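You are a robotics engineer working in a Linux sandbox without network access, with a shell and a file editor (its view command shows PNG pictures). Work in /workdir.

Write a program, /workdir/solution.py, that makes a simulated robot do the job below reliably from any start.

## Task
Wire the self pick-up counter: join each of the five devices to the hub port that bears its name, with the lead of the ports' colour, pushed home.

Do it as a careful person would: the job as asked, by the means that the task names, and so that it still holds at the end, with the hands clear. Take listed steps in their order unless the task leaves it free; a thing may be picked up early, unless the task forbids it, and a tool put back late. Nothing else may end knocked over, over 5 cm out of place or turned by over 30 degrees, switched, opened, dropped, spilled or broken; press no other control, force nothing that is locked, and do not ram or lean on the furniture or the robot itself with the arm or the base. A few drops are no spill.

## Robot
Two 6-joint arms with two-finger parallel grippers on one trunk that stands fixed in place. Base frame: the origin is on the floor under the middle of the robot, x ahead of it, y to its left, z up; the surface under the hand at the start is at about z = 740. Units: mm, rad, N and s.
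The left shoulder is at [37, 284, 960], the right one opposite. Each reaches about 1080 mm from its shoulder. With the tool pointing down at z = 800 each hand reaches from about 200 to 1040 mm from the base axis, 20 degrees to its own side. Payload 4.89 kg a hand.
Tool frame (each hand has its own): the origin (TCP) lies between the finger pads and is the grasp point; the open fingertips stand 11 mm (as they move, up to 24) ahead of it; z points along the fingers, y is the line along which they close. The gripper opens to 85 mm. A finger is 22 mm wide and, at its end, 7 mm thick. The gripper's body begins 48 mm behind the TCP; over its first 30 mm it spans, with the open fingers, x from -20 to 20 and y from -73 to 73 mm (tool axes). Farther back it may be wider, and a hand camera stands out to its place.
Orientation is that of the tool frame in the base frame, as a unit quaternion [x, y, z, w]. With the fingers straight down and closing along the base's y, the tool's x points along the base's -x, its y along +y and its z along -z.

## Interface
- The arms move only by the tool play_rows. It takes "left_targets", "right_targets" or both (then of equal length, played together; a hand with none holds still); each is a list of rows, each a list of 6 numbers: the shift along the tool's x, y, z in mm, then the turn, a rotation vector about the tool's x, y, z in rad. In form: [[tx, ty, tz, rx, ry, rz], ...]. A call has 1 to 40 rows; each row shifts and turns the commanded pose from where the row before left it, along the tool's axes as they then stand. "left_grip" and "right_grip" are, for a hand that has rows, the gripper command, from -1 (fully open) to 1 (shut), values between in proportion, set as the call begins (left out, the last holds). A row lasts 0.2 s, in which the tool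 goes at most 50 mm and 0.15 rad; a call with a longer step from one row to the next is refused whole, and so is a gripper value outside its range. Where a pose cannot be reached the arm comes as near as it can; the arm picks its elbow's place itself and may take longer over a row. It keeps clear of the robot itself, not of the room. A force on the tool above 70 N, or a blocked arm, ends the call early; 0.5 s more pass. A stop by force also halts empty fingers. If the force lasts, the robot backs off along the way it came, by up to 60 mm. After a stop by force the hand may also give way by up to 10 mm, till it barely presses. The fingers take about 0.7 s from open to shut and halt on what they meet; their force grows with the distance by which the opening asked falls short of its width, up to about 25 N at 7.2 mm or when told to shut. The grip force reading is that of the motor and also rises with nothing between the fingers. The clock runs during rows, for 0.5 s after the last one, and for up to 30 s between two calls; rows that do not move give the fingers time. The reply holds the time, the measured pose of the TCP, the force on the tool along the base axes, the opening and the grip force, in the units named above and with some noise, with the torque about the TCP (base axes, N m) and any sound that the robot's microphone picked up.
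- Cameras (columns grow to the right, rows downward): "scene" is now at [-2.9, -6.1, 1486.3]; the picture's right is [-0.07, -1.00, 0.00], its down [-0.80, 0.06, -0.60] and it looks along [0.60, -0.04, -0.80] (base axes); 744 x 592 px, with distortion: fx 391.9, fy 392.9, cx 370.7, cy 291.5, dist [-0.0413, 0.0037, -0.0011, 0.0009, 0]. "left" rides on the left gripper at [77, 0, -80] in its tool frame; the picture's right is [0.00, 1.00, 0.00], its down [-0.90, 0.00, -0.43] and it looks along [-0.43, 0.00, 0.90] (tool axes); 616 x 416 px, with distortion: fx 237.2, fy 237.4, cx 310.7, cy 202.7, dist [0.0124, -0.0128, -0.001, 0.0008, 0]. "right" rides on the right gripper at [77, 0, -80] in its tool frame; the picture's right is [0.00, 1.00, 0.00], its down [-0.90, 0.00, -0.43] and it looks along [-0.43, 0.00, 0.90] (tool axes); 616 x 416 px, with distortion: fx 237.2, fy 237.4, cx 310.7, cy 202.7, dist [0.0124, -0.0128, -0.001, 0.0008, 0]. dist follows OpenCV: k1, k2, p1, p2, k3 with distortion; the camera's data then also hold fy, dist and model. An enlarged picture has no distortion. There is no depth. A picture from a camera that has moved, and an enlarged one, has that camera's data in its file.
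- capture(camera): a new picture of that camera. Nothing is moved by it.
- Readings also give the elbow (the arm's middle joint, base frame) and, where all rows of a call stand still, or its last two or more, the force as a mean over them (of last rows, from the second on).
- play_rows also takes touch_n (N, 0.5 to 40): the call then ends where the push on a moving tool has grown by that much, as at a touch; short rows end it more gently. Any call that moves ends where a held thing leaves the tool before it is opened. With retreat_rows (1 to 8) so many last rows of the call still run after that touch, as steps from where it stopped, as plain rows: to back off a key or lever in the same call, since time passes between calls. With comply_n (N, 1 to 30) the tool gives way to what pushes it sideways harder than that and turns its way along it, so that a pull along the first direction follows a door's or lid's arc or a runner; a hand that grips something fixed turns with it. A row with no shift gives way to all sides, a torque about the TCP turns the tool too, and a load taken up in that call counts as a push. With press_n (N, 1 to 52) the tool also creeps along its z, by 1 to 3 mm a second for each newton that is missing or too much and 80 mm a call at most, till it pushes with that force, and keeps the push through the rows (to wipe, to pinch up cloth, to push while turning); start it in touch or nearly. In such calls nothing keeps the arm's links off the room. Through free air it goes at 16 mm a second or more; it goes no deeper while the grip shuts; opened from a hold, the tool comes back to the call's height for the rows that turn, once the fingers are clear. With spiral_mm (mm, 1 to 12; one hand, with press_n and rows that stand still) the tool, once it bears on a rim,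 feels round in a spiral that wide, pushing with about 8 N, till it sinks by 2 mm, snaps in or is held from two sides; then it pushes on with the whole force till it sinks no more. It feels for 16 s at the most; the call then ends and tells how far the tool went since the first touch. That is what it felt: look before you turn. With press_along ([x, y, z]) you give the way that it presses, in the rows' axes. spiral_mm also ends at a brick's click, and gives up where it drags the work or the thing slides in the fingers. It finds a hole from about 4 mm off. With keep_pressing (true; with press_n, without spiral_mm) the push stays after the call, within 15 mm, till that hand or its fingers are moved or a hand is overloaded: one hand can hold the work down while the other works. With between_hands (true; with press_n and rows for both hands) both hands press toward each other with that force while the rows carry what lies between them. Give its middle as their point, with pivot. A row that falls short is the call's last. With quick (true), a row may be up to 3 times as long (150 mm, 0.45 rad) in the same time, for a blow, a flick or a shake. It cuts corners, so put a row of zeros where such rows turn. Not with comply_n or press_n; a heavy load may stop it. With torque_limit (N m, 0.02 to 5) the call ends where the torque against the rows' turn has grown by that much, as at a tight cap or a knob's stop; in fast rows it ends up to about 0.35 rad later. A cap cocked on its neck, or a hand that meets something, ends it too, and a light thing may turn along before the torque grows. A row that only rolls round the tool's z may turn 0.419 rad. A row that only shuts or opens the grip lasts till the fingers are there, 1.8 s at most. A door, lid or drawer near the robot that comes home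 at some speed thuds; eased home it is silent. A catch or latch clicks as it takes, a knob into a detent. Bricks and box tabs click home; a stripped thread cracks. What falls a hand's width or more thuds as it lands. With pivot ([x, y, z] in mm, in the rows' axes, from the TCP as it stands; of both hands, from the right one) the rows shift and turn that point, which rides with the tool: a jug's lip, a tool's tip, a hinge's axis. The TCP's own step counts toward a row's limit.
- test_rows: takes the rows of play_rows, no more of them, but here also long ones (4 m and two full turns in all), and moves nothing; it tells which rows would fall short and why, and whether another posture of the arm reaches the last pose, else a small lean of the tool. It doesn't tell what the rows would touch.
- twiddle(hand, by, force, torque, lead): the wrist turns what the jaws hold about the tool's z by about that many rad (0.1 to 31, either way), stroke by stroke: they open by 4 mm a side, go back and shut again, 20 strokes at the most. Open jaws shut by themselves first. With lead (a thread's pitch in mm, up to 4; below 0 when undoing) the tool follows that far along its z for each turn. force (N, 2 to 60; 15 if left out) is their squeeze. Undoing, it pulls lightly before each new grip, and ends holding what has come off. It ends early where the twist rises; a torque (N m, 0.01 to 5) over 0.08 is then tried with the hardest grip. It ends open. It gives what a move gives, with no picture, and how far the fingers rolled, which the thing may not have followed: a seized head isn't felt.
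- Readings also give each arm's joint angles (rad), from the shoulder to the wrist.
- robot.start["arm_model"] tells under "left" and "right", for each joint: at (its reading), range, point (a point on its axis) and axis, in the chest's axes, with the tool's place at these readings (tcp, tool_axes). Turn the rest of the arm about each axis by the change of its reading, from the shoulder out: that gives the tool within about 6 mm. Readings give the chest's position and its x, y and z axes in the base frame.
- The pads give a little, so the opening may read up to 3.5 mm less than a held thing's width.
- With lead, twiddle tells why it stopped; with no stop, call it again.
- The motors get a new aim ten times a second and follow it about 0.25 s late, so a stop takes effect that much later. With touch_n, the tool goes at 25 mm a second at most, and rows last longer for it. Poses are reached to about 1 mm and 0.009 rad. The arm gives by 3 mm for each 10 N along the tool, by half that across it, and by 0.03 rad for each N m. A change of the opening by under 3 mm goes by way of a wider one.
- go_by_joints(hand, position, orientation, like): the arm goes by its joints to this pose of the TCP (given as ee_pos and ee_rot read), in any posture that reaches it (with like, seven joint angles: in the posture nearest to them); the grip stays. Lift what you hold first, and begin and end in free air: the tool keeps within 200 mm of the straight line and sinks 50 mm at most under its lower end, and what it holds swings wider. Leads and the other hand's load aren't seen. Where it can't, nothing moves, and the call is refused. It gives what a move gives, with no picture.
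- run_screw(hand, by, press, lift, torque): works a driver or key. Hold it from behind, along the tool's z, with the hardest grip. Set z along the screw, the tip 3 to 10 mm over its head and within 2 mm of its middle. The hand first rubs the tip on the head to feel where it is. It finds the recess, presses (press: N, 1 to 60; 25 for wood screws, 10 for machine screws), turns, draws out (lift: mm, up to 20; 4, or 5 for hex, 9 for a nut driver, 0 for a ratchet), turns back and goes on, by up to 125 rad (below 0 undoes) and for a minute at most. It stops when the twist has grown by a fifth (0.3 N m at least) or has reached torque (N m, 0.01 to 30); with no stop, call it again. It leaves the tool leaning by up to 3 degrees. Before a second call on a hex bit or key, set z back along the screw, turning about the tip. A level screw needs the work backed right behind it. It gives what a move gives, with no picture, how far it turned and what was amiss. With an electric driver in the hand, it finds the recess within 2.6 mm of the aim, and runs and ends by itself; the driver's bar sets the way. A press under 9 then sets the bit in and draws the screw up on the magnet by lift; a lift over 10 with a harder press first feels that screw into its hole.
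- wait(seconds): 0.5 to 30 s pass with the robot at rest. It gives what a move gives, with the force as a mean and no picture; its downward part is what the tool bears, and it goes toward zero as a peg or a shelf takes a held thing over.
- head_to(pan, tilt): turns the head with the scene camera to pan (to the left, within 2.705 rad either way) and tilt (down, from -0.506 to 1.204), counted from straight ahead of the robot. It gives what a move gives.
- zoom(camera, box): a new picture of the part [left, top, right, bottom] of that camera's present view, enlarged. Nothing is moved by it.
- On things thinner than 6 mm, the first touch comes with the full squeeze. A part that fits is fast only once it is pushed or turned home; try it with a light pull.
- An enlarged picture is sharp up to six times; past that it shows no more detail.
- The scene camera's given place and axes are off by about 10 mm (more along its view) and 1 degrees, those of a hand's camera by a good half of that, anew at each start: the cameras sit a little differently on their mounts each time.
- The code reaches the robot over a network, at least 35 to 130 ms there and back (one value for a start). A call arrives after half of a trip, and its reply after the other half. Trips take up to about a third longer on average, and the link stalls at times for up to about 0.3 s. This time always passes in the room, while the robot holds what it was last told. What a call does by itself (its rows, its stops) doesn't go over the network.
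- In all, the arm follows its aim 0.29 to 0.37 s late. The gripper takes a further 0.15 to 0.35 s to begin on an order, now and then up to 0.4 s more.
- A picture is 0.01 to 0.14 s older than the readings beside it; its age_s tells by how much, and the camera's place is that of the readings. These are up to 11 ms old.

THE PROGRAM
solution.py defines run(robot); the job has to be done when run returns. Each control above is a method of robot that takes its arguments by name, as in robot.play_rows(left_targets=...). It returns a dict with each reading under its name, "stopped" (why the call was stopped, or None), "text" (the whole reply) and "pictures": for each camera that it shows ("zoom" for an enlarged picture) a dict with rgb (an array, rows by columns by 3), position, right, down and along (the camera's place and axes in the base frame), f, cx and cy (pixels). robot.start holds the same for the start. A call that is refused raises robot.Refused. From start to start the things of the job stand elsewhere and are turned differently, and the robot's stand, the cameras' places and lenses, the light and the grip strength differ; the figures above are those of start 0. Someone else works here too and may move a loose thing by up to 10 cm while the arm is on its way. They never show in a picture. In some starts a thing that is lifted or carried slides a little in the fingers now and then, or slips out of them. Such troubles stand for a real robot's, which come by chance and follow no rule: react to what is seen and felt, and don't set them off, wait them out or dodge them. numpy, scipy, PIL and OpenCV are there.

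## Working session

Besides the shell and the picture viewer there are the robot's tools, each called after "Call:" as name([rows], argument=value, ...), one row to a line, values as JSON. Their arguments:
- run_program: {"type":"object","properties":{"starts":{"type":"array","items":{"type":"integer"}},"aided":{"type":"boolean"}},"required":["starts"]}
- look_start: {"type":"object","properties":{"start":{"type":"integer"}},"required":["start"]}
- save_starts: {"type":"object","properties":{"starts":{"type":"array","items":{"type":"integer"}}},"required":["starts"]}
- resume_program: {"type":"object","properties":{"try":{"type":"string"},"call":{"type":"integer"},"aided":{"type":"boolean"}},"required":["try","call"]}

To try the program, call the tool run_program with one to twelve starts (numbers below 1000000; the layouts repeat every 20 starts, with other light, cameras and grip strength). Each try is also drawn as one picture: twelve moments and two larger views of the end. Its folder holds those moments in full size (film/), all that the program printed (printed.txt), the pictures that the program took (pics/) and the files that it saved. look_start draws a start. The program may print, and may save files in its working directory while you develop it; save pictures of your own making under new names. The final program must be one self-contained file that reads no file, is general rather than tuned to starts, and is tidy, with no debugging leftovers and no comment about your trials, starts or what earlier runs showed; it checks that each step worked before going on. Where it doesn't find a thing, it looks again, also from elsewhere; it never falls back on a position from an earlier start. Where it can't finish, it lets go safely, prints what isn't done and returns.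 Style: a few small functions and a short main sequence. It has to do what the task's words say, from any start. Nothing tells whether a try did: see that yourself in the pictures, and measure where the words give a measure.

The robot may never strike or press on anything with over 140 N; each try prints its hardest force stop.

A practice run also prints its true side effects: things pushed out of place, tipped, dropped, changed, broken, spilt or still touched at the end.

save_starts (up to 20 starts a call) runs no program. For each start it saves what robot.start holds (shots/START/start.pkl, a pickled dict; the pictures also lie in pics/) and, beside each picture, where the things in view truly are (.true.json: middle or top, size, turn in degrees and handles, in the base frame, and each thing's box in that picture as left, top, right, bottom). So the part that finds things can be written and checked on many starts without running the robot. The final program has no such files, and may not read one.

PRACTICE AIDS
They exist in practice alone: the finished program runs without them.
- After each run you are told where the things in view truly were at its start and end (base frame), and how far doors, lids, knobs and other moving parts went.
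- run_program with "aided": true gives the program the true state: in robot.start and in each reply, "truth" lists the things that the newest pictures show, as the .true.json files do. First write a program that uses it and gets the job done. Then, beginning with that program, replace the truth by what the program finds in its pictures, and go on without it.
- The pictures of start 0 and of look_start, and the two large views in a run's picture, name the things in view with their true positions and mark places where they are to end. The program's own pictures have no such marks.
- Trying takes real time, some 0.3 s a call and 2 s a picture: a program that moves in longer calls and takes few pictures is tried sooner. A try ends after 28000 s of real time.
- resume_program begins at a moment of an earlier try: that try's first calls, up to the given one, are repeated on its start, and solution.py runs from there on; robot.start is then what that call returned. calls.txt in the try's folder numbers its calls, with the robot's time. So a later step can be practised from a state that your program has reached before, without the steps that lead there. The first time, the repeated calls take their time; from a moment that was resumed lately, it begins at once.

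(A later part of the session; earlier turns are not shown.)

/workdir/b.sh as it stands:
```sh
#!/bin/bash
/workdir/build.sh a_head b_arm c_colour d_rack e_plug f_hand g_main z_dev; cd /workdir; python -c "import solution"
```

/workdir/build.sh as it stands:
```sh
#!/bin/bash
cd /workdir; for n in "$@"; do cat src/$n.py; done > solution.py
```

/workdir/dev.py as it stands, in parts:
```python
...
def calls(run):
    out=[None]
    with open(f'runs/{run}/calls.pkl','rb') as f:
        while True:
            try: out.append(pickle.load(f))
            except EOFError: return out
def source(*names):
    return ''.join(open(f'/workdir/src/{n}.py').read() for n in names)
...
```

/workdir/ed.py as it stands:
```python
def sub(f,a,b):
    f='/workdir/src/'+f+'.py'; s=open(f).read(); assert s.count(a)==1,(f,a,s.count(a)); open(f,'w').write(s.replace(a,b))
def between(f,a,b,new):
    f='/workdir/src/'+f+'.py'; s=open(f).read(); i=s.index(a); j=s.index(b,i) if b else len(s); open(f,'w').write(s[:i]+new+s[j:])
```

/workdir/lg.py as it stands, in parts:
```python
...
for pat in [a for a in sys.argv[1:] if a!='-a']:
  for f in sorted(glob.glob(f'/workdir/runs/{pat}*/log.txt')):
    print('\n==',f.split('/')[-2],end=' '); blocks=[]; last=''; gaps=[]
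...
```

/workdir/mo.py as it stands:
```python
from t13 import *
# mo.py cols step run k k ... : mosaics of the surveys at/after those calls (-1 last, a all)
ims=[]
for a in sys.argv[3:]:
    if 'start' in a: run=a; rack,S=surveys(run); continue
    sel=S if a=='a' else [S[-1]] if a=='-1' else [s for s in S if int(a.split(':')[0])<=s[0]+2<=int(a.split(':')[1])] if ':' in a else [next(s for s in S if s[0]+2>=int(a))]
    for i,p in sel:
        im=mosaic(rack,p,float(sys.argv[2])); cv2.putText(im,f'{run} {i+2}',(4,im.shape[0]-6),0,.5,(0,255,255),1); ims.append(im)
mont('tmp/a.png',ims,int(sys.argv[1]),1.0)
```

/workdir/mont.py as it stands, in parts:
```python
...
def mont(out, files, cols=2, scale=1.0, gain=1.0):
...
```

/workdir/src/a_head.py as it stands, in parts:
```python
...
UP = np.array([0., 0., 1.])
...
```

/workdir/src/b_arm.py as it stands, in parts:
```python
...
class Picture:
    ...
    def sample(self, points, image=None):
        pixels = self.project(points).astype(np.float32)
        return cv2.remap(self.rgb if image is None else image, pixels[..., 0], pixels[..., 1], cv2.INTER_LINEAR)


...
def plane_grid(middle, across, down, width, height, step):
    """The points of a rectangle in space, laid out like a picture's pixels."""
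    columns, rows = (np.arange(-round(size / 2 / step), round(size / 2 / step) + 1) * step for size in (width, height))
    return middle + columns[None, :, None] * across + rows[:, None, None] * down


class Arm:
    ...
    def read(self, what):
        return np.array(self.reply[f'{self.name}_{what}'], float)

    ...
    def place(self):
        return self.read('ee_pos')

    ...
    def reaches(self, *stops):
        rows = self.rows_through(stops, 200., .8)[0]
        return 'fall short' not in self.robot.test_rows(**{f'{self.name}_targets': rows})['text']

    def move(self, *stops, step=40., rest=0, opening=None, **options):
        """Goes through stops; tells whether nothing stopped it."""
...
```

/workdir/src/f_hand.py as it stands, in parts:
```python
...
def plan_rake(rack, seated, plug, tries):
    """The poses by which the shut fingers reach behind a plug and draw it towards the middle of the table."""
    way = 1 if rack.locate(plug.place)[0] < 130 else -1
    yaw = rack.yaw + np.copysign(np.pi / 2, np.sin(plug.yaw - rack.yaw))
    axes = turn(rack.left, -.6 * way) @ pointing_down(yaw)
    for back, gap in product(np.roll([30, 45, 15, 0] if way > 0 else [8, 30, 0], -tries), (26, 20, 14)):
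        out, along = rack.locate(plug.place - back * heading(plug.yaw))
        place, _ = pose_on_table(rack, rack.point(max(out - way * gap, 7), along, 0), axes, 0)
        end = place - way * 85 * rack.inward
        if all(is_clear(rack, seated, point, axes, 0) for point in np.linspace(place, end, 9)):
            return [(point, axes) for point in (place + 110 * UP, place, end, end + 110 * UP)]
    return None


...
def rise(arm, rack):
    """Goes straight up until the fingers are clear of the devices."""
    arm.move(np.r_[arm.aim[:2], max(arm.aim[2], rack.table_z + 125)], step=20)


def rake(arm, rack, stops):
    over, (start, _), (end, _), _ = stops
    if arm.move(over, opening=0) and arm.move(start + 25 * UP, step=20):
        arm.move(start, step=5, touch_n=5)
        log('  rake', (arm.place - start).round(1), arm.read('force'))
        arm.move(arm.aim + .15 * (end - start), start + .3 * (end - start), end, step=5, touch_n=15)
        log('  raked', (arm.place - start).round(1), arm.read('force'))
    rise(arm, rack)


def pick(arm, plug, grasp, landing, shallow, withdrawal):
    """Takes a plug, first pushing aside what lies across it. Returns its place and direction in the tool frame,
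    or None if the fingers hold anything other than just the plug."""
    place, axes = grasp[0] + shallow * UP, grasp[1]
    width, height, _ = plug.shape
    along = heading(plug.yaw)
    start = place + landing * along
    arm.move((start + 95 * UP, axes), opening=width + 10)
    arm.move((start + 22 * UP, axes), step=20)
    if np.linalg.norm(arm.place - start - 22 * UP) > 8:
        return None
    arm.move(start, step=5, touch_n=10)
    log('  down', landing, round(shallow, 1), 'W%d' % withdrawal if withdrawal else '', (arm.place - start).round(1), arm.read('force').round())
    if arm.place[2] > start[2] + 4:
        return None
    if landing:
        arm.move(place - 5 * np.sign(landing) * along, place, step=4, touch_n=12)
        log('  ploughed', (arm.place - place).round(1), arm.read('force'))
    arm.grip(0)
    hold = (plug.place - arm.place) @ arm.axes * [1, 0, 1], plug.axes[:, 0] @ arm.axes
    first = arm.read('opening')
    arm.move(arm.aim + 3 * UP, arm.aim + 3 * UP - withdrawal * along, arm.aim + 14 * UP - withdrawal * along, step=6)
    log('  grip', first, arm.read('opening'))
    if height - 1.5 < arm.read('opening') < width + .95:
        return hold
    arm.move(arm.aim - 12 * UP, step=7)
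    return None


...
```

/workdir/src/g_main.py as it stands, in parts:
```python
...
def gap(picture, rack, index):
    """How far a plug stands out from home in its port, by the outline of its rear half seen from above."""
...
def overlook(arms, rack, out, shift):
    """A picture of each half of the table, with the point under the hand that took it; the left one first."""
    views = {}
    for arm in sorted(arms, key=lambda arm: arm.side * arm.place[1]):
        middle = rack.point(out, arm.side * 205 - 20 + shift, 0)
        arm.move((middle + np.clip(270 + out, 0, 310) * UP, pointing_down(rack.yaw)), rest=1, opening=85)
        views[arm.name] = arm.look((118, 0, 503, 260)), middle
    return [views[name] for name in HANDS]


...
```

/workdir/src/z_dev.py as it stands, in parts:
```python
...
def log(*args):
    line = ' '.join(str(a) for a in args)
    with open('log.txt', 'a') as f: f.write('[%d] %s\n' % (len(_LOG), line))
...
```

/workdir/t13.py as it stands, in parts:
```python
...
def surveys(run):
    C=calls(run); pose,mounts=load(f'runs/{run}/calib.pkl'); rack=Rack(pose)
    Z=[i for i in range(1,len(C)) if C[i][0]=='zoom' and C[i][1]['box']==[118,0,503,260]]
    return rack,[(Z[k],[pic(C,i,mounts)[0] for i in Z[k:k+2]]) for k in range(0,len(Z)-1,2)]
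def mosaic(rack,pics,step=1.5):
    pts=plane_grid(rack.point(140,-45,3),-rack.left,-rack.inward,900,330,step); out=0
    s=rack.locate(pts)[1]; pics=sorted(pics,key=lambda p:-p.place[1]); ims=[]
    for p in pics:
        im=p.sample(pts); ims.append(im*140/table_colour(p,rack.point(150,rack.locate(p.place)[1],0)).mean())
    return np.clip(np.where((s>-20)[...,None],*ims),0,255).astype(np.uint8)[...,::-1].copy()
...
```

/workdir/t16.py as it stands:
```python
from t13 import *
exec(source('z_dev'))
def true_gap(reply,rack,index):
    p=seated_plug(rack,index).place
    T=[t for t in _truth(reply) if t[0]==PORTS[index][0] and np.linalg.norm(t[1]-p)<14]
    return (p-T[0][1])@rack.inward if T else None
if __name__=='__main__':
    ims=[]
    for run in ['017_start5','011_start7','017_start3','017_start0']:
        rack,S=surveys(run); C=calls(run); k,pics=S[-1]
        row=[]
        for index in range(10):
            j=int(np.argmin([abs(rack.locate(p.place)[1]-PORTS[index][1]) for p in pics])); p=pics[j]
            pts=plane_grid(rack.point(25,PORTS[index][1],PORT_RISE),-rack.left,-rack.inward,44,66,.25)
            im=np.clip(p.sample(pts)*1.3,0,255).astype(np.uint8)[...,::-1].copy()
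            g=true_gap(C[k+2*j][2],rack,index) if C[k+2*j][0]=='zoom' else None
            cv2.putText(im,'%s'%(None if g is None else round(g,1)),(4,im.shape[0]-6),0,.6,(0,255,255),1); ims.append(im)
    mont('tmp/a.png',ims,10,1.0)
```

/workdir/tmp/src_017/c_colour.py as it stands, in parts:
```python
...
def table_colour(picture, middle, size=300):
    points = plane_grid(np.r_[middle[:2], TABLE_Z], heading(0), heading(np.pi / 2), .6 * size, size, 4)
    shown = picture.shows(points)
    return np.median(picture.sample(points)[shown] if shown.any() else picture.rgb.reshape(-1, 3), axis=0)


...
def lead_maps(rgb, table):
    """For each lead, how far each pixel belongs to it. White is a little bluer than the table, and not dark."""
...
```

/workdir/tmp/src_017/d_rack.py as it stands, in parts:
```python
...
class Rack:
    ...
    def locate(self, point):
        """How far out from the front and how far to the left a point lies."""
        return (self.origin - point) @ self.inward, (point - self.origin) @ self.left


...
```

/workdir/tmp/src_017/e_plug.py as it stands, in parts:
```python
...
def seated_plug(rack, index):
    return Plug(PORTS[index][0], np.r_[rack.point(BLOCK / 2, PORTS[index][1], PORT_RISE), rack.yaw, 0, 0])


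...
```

View /workdir/tmp/a.png

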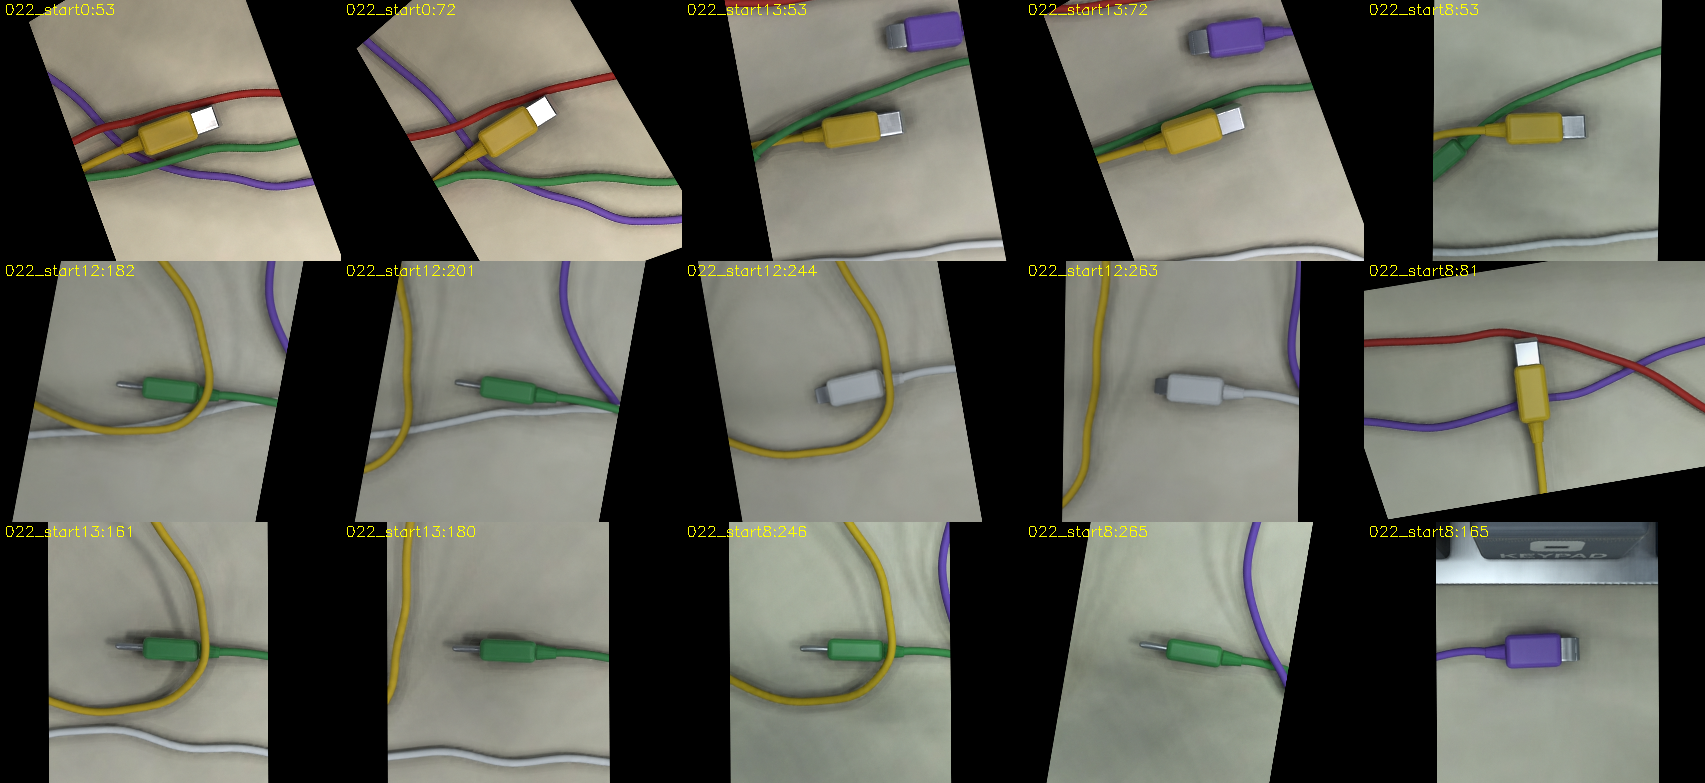

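```bash
cd /workdir && sed -n '/^\[20[0-9]\] SURVEY/,/^\[257\]/p' runs/022_start10/log.txt | sed 's/  */ /g' | cut -c1-200; python - <<'E'
from t3 import *
import re
C=calls('022_start10')
for i in list(range(205,256)):
    c=C[i]
    if c[0]=='test_rows':
        t=re.sub(r'\s+',' ',c[2]['text']); print(i,list(c[1])[0][:5],len(list(c[1].values())[0]),re.findall(r'row (\d+): (?:the arm would meet the )?([^;]*); short by ([\d.]+) mm and ([\d.]+)',t))
E
cat > t18.py <<'E'
from t16 import *
exec(source('g_main'))
ims=[]
for run in sys.argv[1:]:
    rack,S=surveys(run); k,pics=S[-1]; pics=sorted(pics,key=lambda p:-p.place[1])
    for index in (4,8):
        p=pics[index>4]; plug=seated_plug(rack,index)
        pts=plane_grid(plug.place-18*rack.inward,-rack.left,-rack.inward,36,44,.25)
        own=lead_maps(p.sample(pts),table_colour(p,plug.place-90*rack.inward))['white']
        im=np.vstack([np.clip(p.sample(pts)*1.2,0,255)[...,::-1],np.dstack([own*255]*3)]).astype(np.uint8).copy()
        cv2.putText(im,'%.1f'%gap(p,rack,index),(4,14),0,.5,(0,255,255),1); ims.append(im)
mont('tmp/a.png',ims,12,1.0)
E
python t18.py 022_start{0,7,8,10,12,13}
```

```text
[207] SURVEY [0, 1, 2, 3, 4, 5, 7, 8] under: g(212,183,119 d0.07) g(217,-313,-70 d0.08) g(200,164,-59 d0.69 c0.27)
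[215] PLUG green [ 217. -313.] tries 0 None
[219] rake [0. 0.1 4.8] [0. 0.3 0.3]
[220] raked [18.5 -0. 3.8] [-0.1 0. 0.7]
[225] SURVEY [0, 1, 2, 3, 4, 5, 7, 8] under: g(212,185,119 d0.07) g(196,-313,-80 d0.10) g(202,165,-59 d0.65 c0.23)
[233] PLUG green [ 196. -313.] tries 1 None
[237] rake [ 0.6 -0.1 5. ] [ 0.8 0.3 -0.5]
[238] raked [15.8 -0.5 4.7] [-0.2 0.8 -0.1]
[243] SURVEY [0, 1, 2, 3, 4, 5, 7, 8] under: g(178,-310,-70 d0.04) g(212,183,119 d0.08)
[251] PLUG green [ 178. -310.] tries 2 None
[255] SURVEY [0, 1, 2, 3, 4, 5, 7, 8] under: g(178,-310,-70 d0.05) g(212,185,119 d0.07) g(202,165,-59 d0.65 c0.23)
[257] PLUG green [212. 185.] tries 0 ('right', 0.0, 9, 'D')
209 right 11 [('3', "robot's body", '92.0', '0.0')]
210 right 11 [('3', "robot's body", '92.0', '0.0')]
211 right 11 [('3', "robot's body", '78.0', '0.0')]
213 left_ 15 [('6', 'other arm', '112.0', '0.14')]
214 left_ 15 [('6', 'other arm', '98.0', '0.122')]
215 left_ 14 [('5', 'other arm', '88.0', '0.122')]
216 right 6 []
227 right 11 [('3', "robot's body", '76.0', '0.0')]
228 right 11 [('3', "robot's body", '55.0', '0.0')]
229 right 11 [('5', "robot's body", '62.0', '0.157')]
231 left_ 15 [('6', 'other arm', '89.0', '0.122')]
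232 left_ 14 [('5', 'other arm', '74.0', '0.105')]
233 left_ 14 [('5', 'other arm', '59.0', '0.087')]
234 right 6 []
245 right 11 [('3', "robot's body", '57.0', '0.0')]
246 right 11 [('3', "robot's body", '52.0', '0.0')]
247 right 11 [('3', "robot's body", '12.0', '0.0')]
249 left_ 15 [('6', 'other arm', '62.0', '0.07')]
250 left_ 14 [('5', 'other arm', '61.0', '0.087')]
251 left_ 14 [('5', 'other arm', '53.0', '0.07')]
```

View /workdir/tmp/a.png

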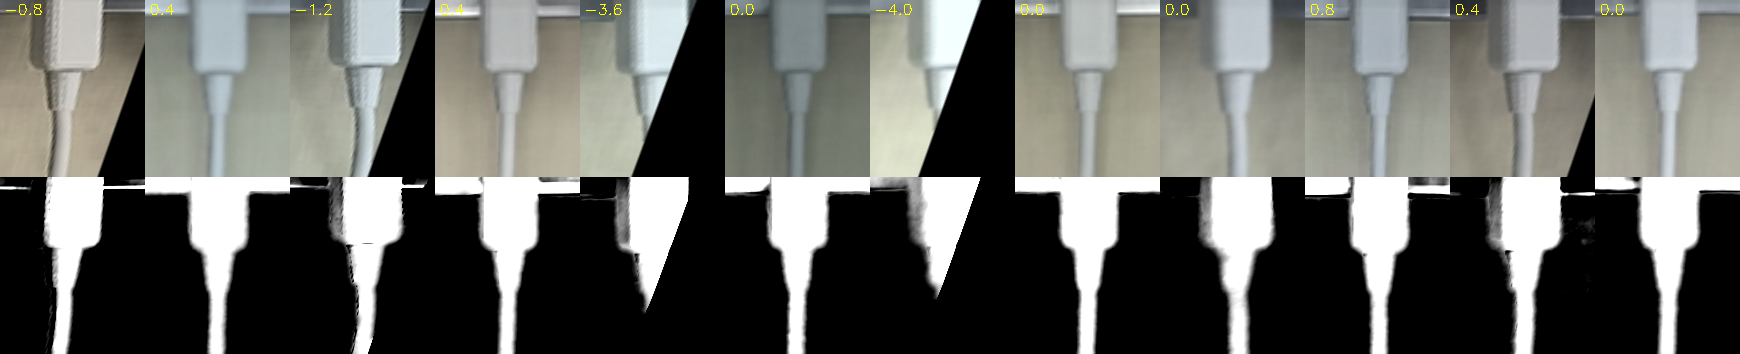

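```bash
cd /workdir && python - <<'E'
from ed import *
between('f_hand',"def rake(","def pick(",'''def rake(arm, rack, stops):
    """Sets the shut fingers on the table, a little farther on if they meet a cable, and draws them along."""
    over, (start, _), (end, _), _ = stops
    if arm.move(over, opening=0) and arm.move(start + 25 * UP, step=20):
        if not arm.move(start, step=5, touch_n=5):
            start = start + .14 * (end - start)
            arm.move(arm.aim + 6 * UP, start + 12 * UP, step=6)
            arm.move(start, step=5, touch_n=5)
        log('  rake', (arm.place - start).round(1), arm.read('force'))
        arm.move(arm.aim + end - start + UP, step=5, touch_n=15)
        log('  raked', (arm.place - start).round(1), arm.read('force'))
    rise(arm, rack)


''')
sub('f_hand',"for back, gap in product(np.roll([30, 45, 15, 0] if way > 0 else [8, 30, 0], -tries), (26, 20, 14)):","""backs = np.roll([30, 45, 15, 0] if way > 0 else [8, 30, 0], -tries)
    for stroke, back, gap in product((85, 55), backs, (26, 20, 14)):""")
sub('f_hand',"way * 85 * rack.inward","way * stroke * rack.inward")
sub('g_main',"middle + np.clip(270 + out, 0, 310) * UP","middle + 310 * UP")
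E
./b.sh; cat > fin.py <<'E'
from t13 import *
ims=[]
for pat in sys.argv[1:]:
  for d in sorted(glob.glob(f'runs/{pat}*')):
    run=d.split('/')[1]; rack,S=surveys(run); S=[s for s in S if rack.locate(s[1][0].place)[0]>120]
    im=mosaic(rack,S[-1][1],1.6); cv2.putText(im,run,(4,im.shape[0]-6),0,.5,(0,255,255),1); ims.append(im)
mont('tmp/a.png',ims,3,1.0)
E
python fin.py 022
```

```text
(no output)
```

View /workdir/tmp/a.png

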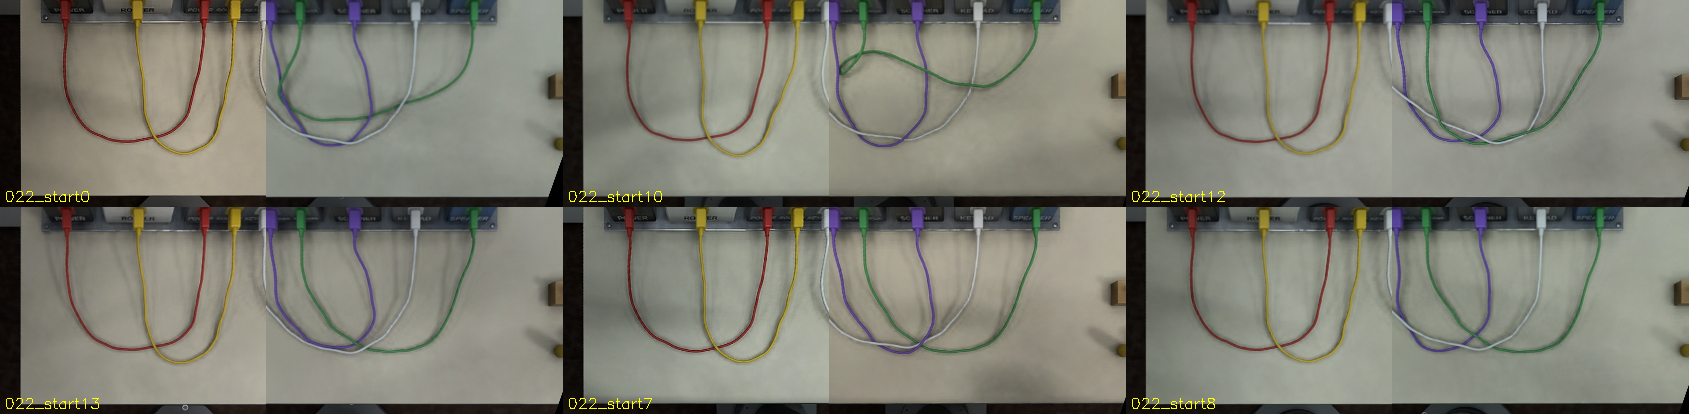

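```bash
cd /workdir && python - <<'E'
from t3 import *
for d in sorted(glob.glob('runs/0[12]*_start*')):
    try: C=calls(d.split('/')[1])
    except Exception as e: continue
    seen=set()
    for c in C:
        if c and 'truth' in c[2]:
            for t in c[2]['truth']:
                if t['name'].endswith(' plug') and abs(t['centre'][2]-775)<1.5 and abs(t['yaw']+90)>20 and c[0]=='zoom': seen.add((t['name'][:3],round(t['yaw']/45)*45))
    if seen: print(d[5:],seen)
E
```

```text
012_start10 {('red', 90)}
012_start7 {('red', 90)}
016_start1 {('red', -135)}
017_start0 {('red', 45), ('red', 90), ('red', 135)}
017_start12 {('gre', 45), ('gre', 90), ('red', 90)}
017_start4 {('whi', 90)}
017_start5 {('red', 90)}
017_start7 {('red', 90)}
017_start8 {('red', 0)}
022_start0 {('gre', 90)}
```

Call:
run_program(starts=[1,2,9,11,14,16,18,10], aided=true)

```text
start 1: the program ran to its end; ended at 548 s after 270 calls; force stops 0; side effects: none; picture: runs/023_start1/film.png
truly, at the start (base frame, mm): red lead middle [489.0, 75.0, 743.0]; red plug middle [480.0, 327.0, 746.0], turned 1.0 degrees; red plug middle [501.0, -177.0, 746.0], turned 178.0 degrees; purple lead middle [443.0, -72.0, 742.0]; purple plug middle [431.0, 160.0, 745.0], turned 4.0 degrees; purple plug middle [457.0, -303.0, 745.0], turned -177.0 degrees; yellow lead middle [451.0, 135.0, 743.0]; yellow plug middle [419.0, 376.0, 746.0], turned 7.0 degrees; yellow plug middle [467.0, -107.0, 746.0], turned 179.0 degrees; green lead middle [352.0, 66.0, 742.0]; green plug middle [331.0, 329.0, 745.0], turned 4.0 degrees; green plug middle [371.0, -197.0, 745.0], turned -176.0 degrees; white lead middle [273.0, -25.0, 742.0]; white plug middle [277.0, 235.0, 745.0], turned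 -1.0 degrees; white plug middle [271.0, -285.0, 745.0], turned 179.0 degrees
truly, at the end (base frame, mm): red lead middle [389.0, 269.0, 755.0]; red plug middle [512.0, 365.0, 775.0], turned -90.0 degrees; red plug middle [512.0, 163.0, 775.0], turned -90.0 degrees; purple lead middle [394.0, -30.0, 755.0]; purple plug middle [511.0, 31.0, 775.0], turned -90.0 degrees; purple plug middle [511.0, -92.0, 775.0], turned -90.0 degrees; yellow lead middle [386.0, 192.0, 756.0]; yellow plug middle [513.0, 260.0, 775.0], turned -91.0 degrees; yellow plug middle [514.0, 119.0, 775.0], turned -90.0 degrees; green lead middle [386.0, -142.0, 755.0]; green plug middle [514.0, -13.0, 775.0], turned -90.0 degrees; green plug middle [514.0, -266.0, 775.0], turned -90.0 degrees; white lead middle [388.0, -57.0, 757.0]; white plug middle [510.0, 75.0, 775.0], turned -90.0 degrees; white plug middle [510.0, -181.0, 775.0], turned -90.0 degrees; battery middle [411.0, -573.0, 767.0], turned -90.0 degrees
All five leads are plugged in.

start 2: the program ran to its end; ended at 505 s after 247 calls; force stops 0; side effects: none; picture: runs/023_start2/film.png
truly, at the start (base frame, mm): red lead middle [420.0, 9.0, 743.0]; red plug middle [412.0, 261.0, 746.0], turned 2.0 degrees; red plug middle [430.0, -242.0, 746.0], turned -178.0 degrees; purple lead middle [470.0, -229.0, 742.0]; purple plug middle [483.0, 2.0, 745.0], turned -3.0 degrees; purple plug middle [459.0, -460.0, 745.0], turned 177.0 degrees; yellow lead middle [358.0, -32.0, 743.0]; yellow plug middle [351.0, 211.0, 746.0], turned 1.0 degrees; yellow plug middle [363.0, -275.0, 746.0], turned -179.0 degrees; green lead middle [338.0, -199.0, 742.0]; green plug middle [325.0, 65.0, 745.0], turned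 3.0 degrees; green plug middle [350.0, -462.0, 745.0], turned -177.0 degrees; white lead middle [272.0, 33.0, 742.0]; white plug middle [282.0, 293.0, 745.0], turned -2.0 degrees; white plug middle [264.0, -227.0, 745.0], turned 178.0 degrees; battery middle [411.0, -517.0, 767.0], turned -90.0 degrees
truly, at the end (base frame, mm): red lead middle [388.0, 167.0, 755.0]; red plug middle [512.0, 265.0, 775.0], turned -90.0 degrees; red plug middle [512.0, 63.0, 775.0], turned -90.0 degrees; purple lead middle [395.0, -142.0, 756.0]; purple plug middle [511.0, -69.0, 775.0], turned -90.0 degrees; purple plug middle [512.0, -192.0, 775.0], turned -90.0 degrees; yellow lead middle [386.0, 89.0, 756.0]; yellow plug middle [514.0, 160.0, 775.0], turned -90.0 degrees; yellow plug middle [514.0, 19.0, 775.0], turned -90.0 degrees; green lead middle [386.0, -241.0, 756.0]; green plug middle [514.0, -113.0, 775.0], turned -90.0 degrees; green plug middle [514.0, -366.0, 775.0], turned -90.0 degrees; white lead middle [387.0, -157.0, 757.0]; white plug middle [510.0, -25.0, 775.0], turned -90.0 degrees; white plug middle [510.0, -281.0, 775.0], turned -90.0 degrees; battery middle [411.0, -621.0, 767.0], turned -90.0 degrees
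All five leads are plugged in.

start 9: the program ran to its end; ended at 525 s after 269 calls; force stops 0; side effects: none; picture: runs/023_start9/film.png
truly, at the start (base frame, mm): red lead middle [555.0, 50.0, 743.0]; red plug middle [524.0, 299.0, 746.0], turned 7.0 degrees; red plug middle [588.0, -200.0, 746.0], turned -173.0 degrees; purple lead middle [494.0, -122.0, 742.0]; purple plug middle [519.0, 109.0, 745.0], turned -6.0 degrees; purple plug middle [470.0, -352.0, 745.0], turned 174.0 degrees; yellow lead middle [459.0, 97.0, 743.0]; yellow plug middle [432.0, 339.0, 746.0], turned 6.0 degrees; yellow plug middle [481.0, -145.0, 746.0], turned -174.0 degrees; green lead middle [412.0, -57.0, 742.0]; green plug middle [434.0, 199.0, 745.0], turned 10.0 degrees; green plug middle [389.0, -314.0, 745.0], turned -179.0 degrees; white lead middle [403.0, 8.0, 743.0]; white plug middle [378.0, 266.0, 745.0], turned 6.0 degrees; white plug middle [452.0, -248.0, 745.0], turned -172.0 degrees; battery middle [511.0, -467.0, 767.0], turned -90.0 degrees
truly, at the end (base frame, mm): red lead middle [489.0, 217.0, 755.0]; red plug middle [612.0, 315.0, 775.0], turned -90.0 degrees; red plug middle [612.0, 113.0, 775.0], turned -90.0 degrees; purple lead middle [494.0, -77.0, 756.0]; purple plug middle [612.0, -19.0, 775.0], turned -90.0 degrees; purple plug middle [612.0, -142.0, 775.0], turned -90.0 degrees; yellow lead middle [575.0, 48.0, 779.0]; yellow plug middle [612.0, 207.0, 775.0], turned -81.0 degrees; yellow plug middle [613.0, 68.0, 775.0], turned -88.0 degrees; green lead middle [487.0, -192.0, 756.0]; green plug middle [614.0, -62.0, 775.0], turned -92.0 degrees; green plug middle [614.0, -316.0, 775.0], turned -90.0 degrees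; white lead middle [489.0, -101.0, 755.0]; white plug middle [610.0, 25.0, 775.0], turned -90.0 degrees; white plug middle [610.0, -231.0, 774.0], turned -90.0 degrees; tag barrel middle [421.0, -623.0, 772.0], turned -90.0 degrees
All five leads are plugged in.

start 11: the program ran to its end; ended at 561 s after 286 calls; force stops 0; side effects: none; picture: runs/023_start11/film.png
truly, at the start (base frame, mm): red lead middle [453.0, 56.0, 743.0]; red plug middle [422.0, 305.0, 746.0], turned 7.0 degrees; red plug middle [486.0, -194.0, 746.0], turned -173.0 degrees; purple lead middle [419.0, -132.0, 742.0]; purple plug middle [407.0, 99.0, 745.0], turned 3.0 degrees; purple plug middle [433.0, -363.0, 745.0], turned -177.0 degrees; yellow lead middle [346.0, -20.0, 744.0]; yellow plug middle [328.0, 219.0, 746.0], turned -11.0 degrees; yellow plug middle [375.0, -257.0, 746.0], turned 177.0 degrees; green lead middle [357.0, -73.0, 742.0]; green plug middle [401.0, 187.0, 745.0], turned -10.0 degrees; green plug middle [313.0, -332.0, 745.0], turned 171.0 degrees; white lead middle [281.0, 3.0, 742.0]; white plug middle [274.0, 263.0, 745.0], turned 2.0 degrees; white plug middle [289.0, -257.0, 745.0], turned -178.0 degrees; battery middle [411.0, -517.0, 767.0], turned -90.0 degrees
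truly, at the end (base frame, mm): red lead middle [389.0, 174.0, 754.0]; red plug middle [512.0, 265.0, 775.0], turned -90.0 degrees; red plug middle [512.0, 63.0, 775.0], turned -90.0 degrees; purple lead middle [396.0, -152.0, 756.0]; purple plug middle [511.0, -69.0, 774.0], turned -90.0 degrees; purple plug middle [511.0, -192.0, 775.0], turned -90.0 degrees; yellow lead middle [386.0, 93.0, 756.0]; yellow plug middle [513.0, 160.0, 775.0], turned -90.0 degrees; yellow plug middle [514.0, 19.0, 775.0], turned -90.0 degrees; green lead middle [386.0, -243.0, 756.0]; green plug middle [514.0, -113.0, 775.0], turned -90.0 degrees; green plug middle [514.0, -366.0, 775.0], turned -90.0 degrees; white lead middle [390.0, -147.0, 755.0]; white plug middle [510.0, -25.0, 775.0], turned -90.0 degrees; white plug middle [510.0, -281.0, 775.0], turned -90.0 degrees; battery middle [411.0, -621.0, 767.0], turned -90.0 degrees
All five leads are plugged in.

start 14: the program ran to its end; ended at 604 s after 300 calls; force stops 0; side effects: none; picture: runs/023_start14/film.png
truly, at the start (base frame, mm): red lead middle [516.0, 143.0, 743.0]; red plug middle [537.0, 394.0, 746.0], turned -5.0 degrees; red plug middle [496.0, -108.0, 746.0], turned 175.0 degrees; purple lead middle [473.0, 21.0, 743.0]; purple plug middle [451.0, 252.0, 747.0], turned 5.0 degrees; purple plug middle [499.0, -209.0, 745.0], turned -174.0 degrees; yellow lead middle [438.0, 215.0, 743.0]; yellow plug middle [476.0, 455.0, 746.0], turned -9.0 degrees; yellow plug middle [403.0, -26.0, 746.0], turned 177.0 degrees; green lead middle [380.0, 63.0, 742.0]; green plug middle [397.0, 325.0, 745.0], turned -3.0 degrees; green plug middle [361.0, -198.0, 745.0], turned 178.0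 degrees; white lead middle [358.0, 102.0, 743.0]; white plug middle [321.0, 359.0, 745.0], turned 10.0 degrees; white plug middle [419.0, -150.0, 745.0], turned -167.0 degrees; battery middle [461.0, -367.0, 767.0], turned -90.0 degrees
truly, at the end (base frame, mm): red lead middle [438.0, 320.0, 754.0]; red plug middle [562.0, 415.0, 774.0], turned -90.0 degrees; red plug middle [562.0, 213.0, 775.0], turned -90.0 degrees; purple lead middle [444.0, 8.0, 756.0]; purple plug middle [561.0, 81.0, 775.0], turned -90.0 degrees; purple plug middle [561.0, -42.0, 774.0], turned -89.0 degrees; yellow lead middle [436.0, 239.0, 756.0]; yellow plug middle [564.0, 310.0, 775.0], turned -90.0 degrees; yellow plug middle [564.0, 169.0, 775.0], turned -90.0 degrees; green lead middle [436.0, -92.0, 757.0]; green plug middle [564.0, 37.0, 775.0], turned -90.0 degrees; green plug middle [564.0, -216.0, 775.0], turned -91.0 degrees; white lead middle [440.0, -1.0, 755.0]; white plug middle [560.0, 125.0, 775.0], turned -90.0 degrees; white plug middle [560.0, -131.0, 775.0], turned -90.0 degrees; battery middle [461.0, -523.0, 767.0], turned -90.0 degrees
All five leads are plugged in.

start 16: the program ran to its end; ended at 598 s after 317 calls; force stops 0; side effects: none; picture: runs/023_start16/film.png
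truly, at the start (base frame, mm): red lead middle [374.0, 109.0, 743.0]; red plug middle [349.0, 359.0, 746.0], turned 6.0 degrees; red plug middle [399.0, -142.0, 746.0], turned -174.0 degrees; purple lead middle [417.0, -89.0, 742.0]; purple plug middle [435.0, 142.0, 745.0], turned -4.0 degrees; purple plug middle [399.0, -319.0, 745.0], turned 176.0 degrees; yellow lead middle [337.0, -29.0, 744.0]; yellow plug middle [344.0, 210.0, 746.0], turned -5.0 degrees; yellow plug middle [309.0, -261.0, 746.0], turned 154.0 degrees; green lead middle [312.0, -115.0, 742.0]; green plug middle [363.0, 143.0, 745.0], turned -10.0 degrees; green plug middle [251.0, -371.0, 745.0], turned 165.0 degrees; white lead middle [238.0, 52.0, 742.0]; white plug middle [248.0, 312.0, 745.0], turned -2.0 degrees; white plug middle [229.0, -208.0, 745.0], turned 178.0 degrees; battery middle [361.0, -467.0, 767.0], turned -90.0 degrees
truly, at the end (base frame, mm): red lead middle [339.0, 214.0, 755.0]; red plug middle [462.0, 315.0, 775.0], turned -90.0 degrees; red plug middle [462.0, 113.0, 775.0], turned -89.0 degrees; purple lead middle [344.0, -86.0, 756.0]; purple plug middle [461.0, -19.0, 775.0], turned -90.0 degrees; purple plug middle [461.0, -142.0, 775.0], turned -90.0 degrees; yellow lead middle [337.0, 146.0, 756.0]; yellow plug middle [463.0, 210.0, 774.0], turned -90.0 degrees; yellow plug middle [463.0, 69.0, 775.0], turned -90.0 degrees; green lead middle [337.0, -194.0, 756.0]; green plug middle [464.0, -63.0, 775.0], turned -90.0 degrees; green plug middle [464.0, -316.0, 775.0], turned -90.0 degrees; white lead middle [338.0, -107.0, 756.0]; white plug middle [460.0, 25.0, 774.0], turned -90.0 degrees; white plug middle [460.0, -231.0, 774.0], turned -90.0 degrees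; battery middle [361.0, -623.0, 767.0], turned -90.0 degrees
All five leads are plugged in.

start 18: the program ran to its end; ended at 579 s after 288 calls; force stops 0; side effects: none; picture: runs/023_start18/film.png
truly, at the start (base frame, mm): red lead middle [608.0, 121.0, 743.0]; red plug middle [628.0, 370.0, 746.0], turned -6.0 degrees; red plug middle [592.0, -128.0, 746.0], turned 179.0 degrees; purple lead middle [608.0, 8.0, 742.0]; purple plug middle [642.0, 234.0, 745.0], turned -2.0 degrees; purple plug middle [548.0, -212.0, 745.0], turned 170.0 degrees; yellow lead middle [516.0, 148.0, 743.0]; yellow plug middle [515.0, 392.0, 746.0], turned 0.0 degrees; yellow plug middle [514.0, -95.0, 746.0], turned 180.0 degrees; green lead middle [503.0, -75.0, 742.0]; green plug middle [497.0, 190.0, 745.0], turned 1.0 degrees; green plug middle [507.0, -338.0, 745.0], turned -179.0 degrees; white lead middle [424.0, 81.0, 742.0]; white plug middle [417.0, 341.0, 745.0], turned 2.0 degrees; white plug middle [433.0, -179.0, 745.0], turned -178.0 degrees; battery middle [561.0, -417.0, 767.0], turned -90.0 degrees
truly, at the end (base frame, mm): red lead middle [538.0, 265.0, 755.0]; red plug middle [662.0, 365.0, 775.0], turned -90.0 degrees; red plug middle [662.0, 163.0, 775.0], turned -90.0 degrees; purple lead middle [544.0, -50.0, 759.0]; purple plug middle [661.0, 31.0, 775.0], turned -90.0 degrees; purple plug middle [661.0, -92.0, 775.0], turned -90.0 degrees; yellow lead middle [536.0, 193.0, 756.0]; yellow plug middle [663.0, 260.0, 775.0], turned -90.0 degrees; yellow plug middle [663.0, 119.0, 775.0], turned -90.0 degrees; green lead middle [545.0, -110.0, 756.0]; green plug middle [664.0, -13.0, 775.0], turned -90.0 degrees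; green plug middle [664.0, -266.0, 775.0], turned -90.0 degrees; white lead middle [539.0, -52.0, 754.0]; white plug middle [660.0, 75.0, 775.0], turned -90.0 degrees; white plug middle [660.0, -181.0, 775.0], turned -90.0 degrees; tag barrel middle [471.0, -573.0, 772.0], turned -90.0 degrees
All five leads are plugged in.

start 10: the program ran to its end; ended at 509 s after 257 calls; force stops 0; side effects: none; picture: runs/023_start10/film.png
truly, at the start (base frame, mm): red lead middle [400.0, 19.0, 743.0]; red plug middle [396.0, 271.0, 746.0], turned 1.0 degrees; red plug middle [405.0, -233.0, 746.0], turned -179.0 degrees; purple lead middle [348.0, -133.0, 742.0]; purple plug middle [370.0, 98.0, 745.0], turned -5.0 degrees; purple plug middle [327.0, -363.0, 745.0], turned 175.0 degrees; yellow lead middle [419.0, -96.0, 743.0]; yellow plug middle [429.0, 147.0, 746.0], turned -3.0 degrees; yellow plug middle [408.0, -339.0, 746.0], turned 178.0 degrees; green lead middle [263.0, -38.0, 742.0]; green plug middle [267.0, 227.0, 745.0], turned -1.0 degrees; green plug middle [259.0, -301.0, 745.0], turned 179.0 degrees; white lead middle [251.0, 42.0, 742.0]; white plug middle [258.0, 302.0, 745.0], turned -1.0 degrees; white plug middle [246.0, -218.0, 745.0], turned 179.0 degrees
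truly, at the end (base frame, mm): red lead middle [339.0, 172.0, 754.0]; red plug middle [462.0, 265.0, 775.0], turned -90.0 degrees; red plug middle [462.0, 63.0, 775.0], turned -90.0 degrees; purple lead middle [343.0, -148.0, 759.0]; purple plug middle [461.0, -69.0, 775.0], turned 90.0 degrees; purple plug middle [461.0, -192.0, 775.0], turned -90.0 degrees; yellow lead middle [337.0, 100.0, 756.0]; yellow plug middle [463.0, 160.0, 775.0], turned -90.0 degrees; yellow plug middle [463.0, 19.0, 775.0], turned -90.0 degrees; green lead middle [336.0, -242.0, 758.0]; green plug middle [464.0, -113.0, 775.0], turned -90.0 degrees; green plug middle [464.0, -366.0, 775.0], turned -90.0 degrees; white lead middle [339.0, -153.0, 755.0]; white plug middle [460.0, -25.0, 775.0], turned -90.0 degrees; white plug middle [460.0, -281.0, 775.0], turned -90.0 degrees; battery middle [361.0, -621.0, 767.0], turned -90.0 degrees
All five leads are plugged in.
```

```bash
cd /workdir && python lg.py 023 | sed 's/ | err [^|]*//; s/the arm would meet the //; s/n: row [0-9]* (row [0-9]*: //' | cut -c1-260
```

```text
== 023_start1 good 17 35 [0.21 0.45 0.68] [31]y [53]yP [75]r [97]rP [119]p [140]p [161]g 
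[182] green [172. 8.] t0 ('left', 0.0, 6, '') | fit [171.5 6.4] z5.3 ypr [87. 0. -4.] d0.12/0.005| down -32 3.5 W48 [1. -0.3 0.9] [0. -0. -0.] | ploughed [0.5 0.1 -0.1] | grip 2.6 2.6
[201]gP [224]w [245]w 
 GAPS [0.4 1.2 0.4 0.8 0.8 0. 0.4 0. 0. -0.4]

== 023_start10 good 15 31 [0.28 0.4 0.55] [31]y [53]yP [76]r [98]rP [121]wP [144]wP 
[167] purple [148. -339.] t0 ('right', 0.3, 7, '') | SHORT robot's body; short by 4.0 mm and 0.017 rad) | fit [149.2 -338.5] z4.6 ypr [-96. -1. 9.] d0.07/0.004| down 0 0 [-0.5 -0.4 -0.7] [-0. 0. 0.] | grip 17.0 17.0 | push [0.8 -0.2 -1.2] SNAP
[188]pP [210]gP [232]g 
 GAPS [-0.8 -0.4 -0.4 0. 0. -0.8 -0.8 -0.8 -0.4 -0.4]

== 023_start11 good 15 35 [0.18 0.37 0.63] [31]y [53]yP [75]r [97]rP [119]w [140]w 
[161] purple [94. -341.] t0 ('right', 0.0, 7, '') | fit [92.9 -340.4] z5.3 ypr [-88. -1. 6.] d0.02/0.004| down 0 0 [0.2 0.2 -0.2] [0. 0. -1.] | grip 17.2 17.2 | STOP stopped in row 8 (right hand): the held thing left the tool
[179]p 
[200] purple [133. -63.] t0 ('right', 0.0, 5, '') | fit [132.3 -61.4] z4.9 ypr [72. -1. 4.] d0.01/0.003| down 0 0 [-0.4 0.8 -0.8] [0. 0. 1.] | grip 16.9 16.9 | STOP stopped in row 9 (right hand): the held thing left the tool
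[218]p [240]g [261]g 
 GAPS [0. 0.4 0. 0.4 0.4 0.8 0.4 0.8 0.8 0.4]

== 023_start14 good 15 35 [0.17 0.55 0.77] [31]y [53]y [72]rR [87]r [109]rP [131]w [152]w [173]p [194]p [215]g 
[236] green [183. 59.] t0 ('left', 0.0, 6, '') | fit [182.4 58.9] z6.1 ypr [71. -0. -5.] d0.12/0.005| down -28 2.8 W48 [-0.2 -0.8 0.5] [-1. -1. 0.] | ploughed [-0.8 -0.7 0.2] | STOP stopped in row 3 (left hand): the held thing left the tool | grip 0.0 0.0

[255] green [169. 82.] t1 ('left', 0.0, 6, '') | fit [168.9 80.9] z7.5 ypr [74. -0. -2.] d0.16/0.006| down -32 1.3 W48 [-0.2 0.2 0.6] [-1. -0. 0.] | ploughed [-0.6 -0.1 0.6] | STOP stopped in row 3 (left hand): the held thing left the tool | grip 0.0 0.0
[274]gP 
 GAPS [-0.4 -0.4 -0.8 -0.8 0.4 0.8 0.8 1.2 0.8 0.4]

== 023_start16 good 16 36 [0.21 0.34 0.6] [31]yP [54]yP 
[76] red [127. 335.] t0 ('left', 0.0, 0, '') | SHORT robot's body; short by 5.0 mm and 0.035 rad) | fit [126.9 333.8] z6.4 ypr [96. 0. -2.] d0.07/0.009| down 0 0 [0.7 -0.4 -0.4] [-0. -1. -1.] | grip 12.1 12.1 | push [0.5 0. 0.1] SNAP
[98]rP 
[122] green [217. -359.] t0 ('right', 0.5, 9, '') | SHORT robot's body; short by 19.0 mm and 0.0 rad) | fit [215.6 -355.7] z6.0 ypr [-99. 1. 1.] d0.03/0.011| down 0 0 [-0.5 1.7 0.5] [-1. -0. 0.] | grip 11.1 10.7 | SHORT n: row 5 (row 5: the arm would meet the 
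[144]pP [167]p 
[188] green [94. -375.] t0 ('right', 0.0, 9, '') | fit [95.5 -374.9] z6.5 ypr [9. -0. 2.] d0.00/0.012| down 0 0 [-0.4 0.1 -0.1] [-1. -0. 0.] | grip 11.3 11.3 | push [-11.6 0. 0.8] | spiral [1.2 -0.1 1.6] SNAP
[211]g [238]wR [258]wR [270]wP [292]w 
 GAPS [0. 0.4 -0.4 0. 0.8 0. 0. 0. 0.4 0.]

== 023_start18 good 18 38 [0.27 0.42 0.64] [31]y [53]yP [75]r 
[97] red [78. 110.] t0 ('left', 0.0, 2, '') | fit [78.7 110.1] z5.8 ypr [-75. 1. 3.] d0.06/0.003| down -22 3.2 [-0.9 0.2 1.1] [-1. -0. 0.] | ploughed [0.5 1.5 0.6] | grip 0.0 0.0
[116]r [137]g 
[158] green [141. 8.] t0 ('left', 0.0, 6, '') | fit [141. 6.7] z7.5 ypr [86. -1. 0.] d0.18/0.008| down -28 1.3 W48 [0.4 -0.4 -0.4] [0. 0. 0.] | ploughed [1. 0.6 0.6] | grip 0.3 0.3
[177]gP [199]w [220]w [241]p [263]p 
 GAPS [-1.2 -0.8 -0.8 -0.4 0. -0.8 -1.2 -0.8 -0.4 -1.2]

== 023_start2 good 15 37 [0.23 0.75 0.93] [31]y [53]y [74]r [96]r [117]p [138]p [159]g [180]g [201]w [222]w 
 GAPS [-1.2 -0.8 -1.2 -1.2 -0.8 0. 0. -0.4 0. -0.4]

== 023_start9 good 19 38 [0.32 0.71 1.07] [31]y [53]yP [75]r [97]rP [119]p [140]p [161]w [182]w [203]g 
[224] green [181. 48.] t0 ('left', 0.0, 6, '') | fit [181.3 48.6] z4.9 ypr [80. -1. 86.] d0.10/0.004| down -30 3.4 W48 [0.2 -0.1 0.9] [-0. -0. -1.] | ploughed [0.4 0.5 -0.3] | play_rows ['heard: thud'] | grip 0.2 0.2
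[243]gP 
 GAPS [-1.2 0. -0.8 0. 0. 0.4 0. 0.4 0. -0.4]
```

```bash
cd /workdir && python mo.py 3 1.5 023_start9 200:262 023_start14 213:295 2>&1 | tail -2; sed -n '/^\[122\] PLUG/,/^\[144\]/p' runs/023_start16/log.txt | sed 's/  */ /g' | cut -c1-220
```

```text
[122] PLUG green [ 217. -359.] tries 0 ('right', 0.5, 9, '')
[125] SHORT n: row 3 (row 3: the arm would meet the robot's body; short by 19.0 mm and 0.0 rad)
[126] fit [ 215.6 -355.7] z6.0 ypr [-99. 1. 1.] doubt 0.03/0.011 | err [-0.4 -0.1 1.2] yaw 0 tilt 90 [740.0, 751.0]
[129] down 0 0 [-0.5 1.7 0.5] [-1. -0. 0.]
[131] grip 11.1 10.7
[133] SHORT n: row 5 (row 5: the arm would meet the robot's body; short by 4.0 mm and 0.087 rad)
[142] SURVEY [0, 1, 2, 3] under: p(42,117,90 d0.03) g(98,-349,20 d0.03) w(246,-235,-90 d0.05) g(129,-14,70 d0.07) w(227,286,90 d0.10) p(74,-344,-90 d0.11 c0.04) g(137,-35,-110 d0.66) g(119,-356,-160 d0.69)
[144] PLUG purple [ 74. -345.] tries 0 ('right', 0.0, 7, '')
```

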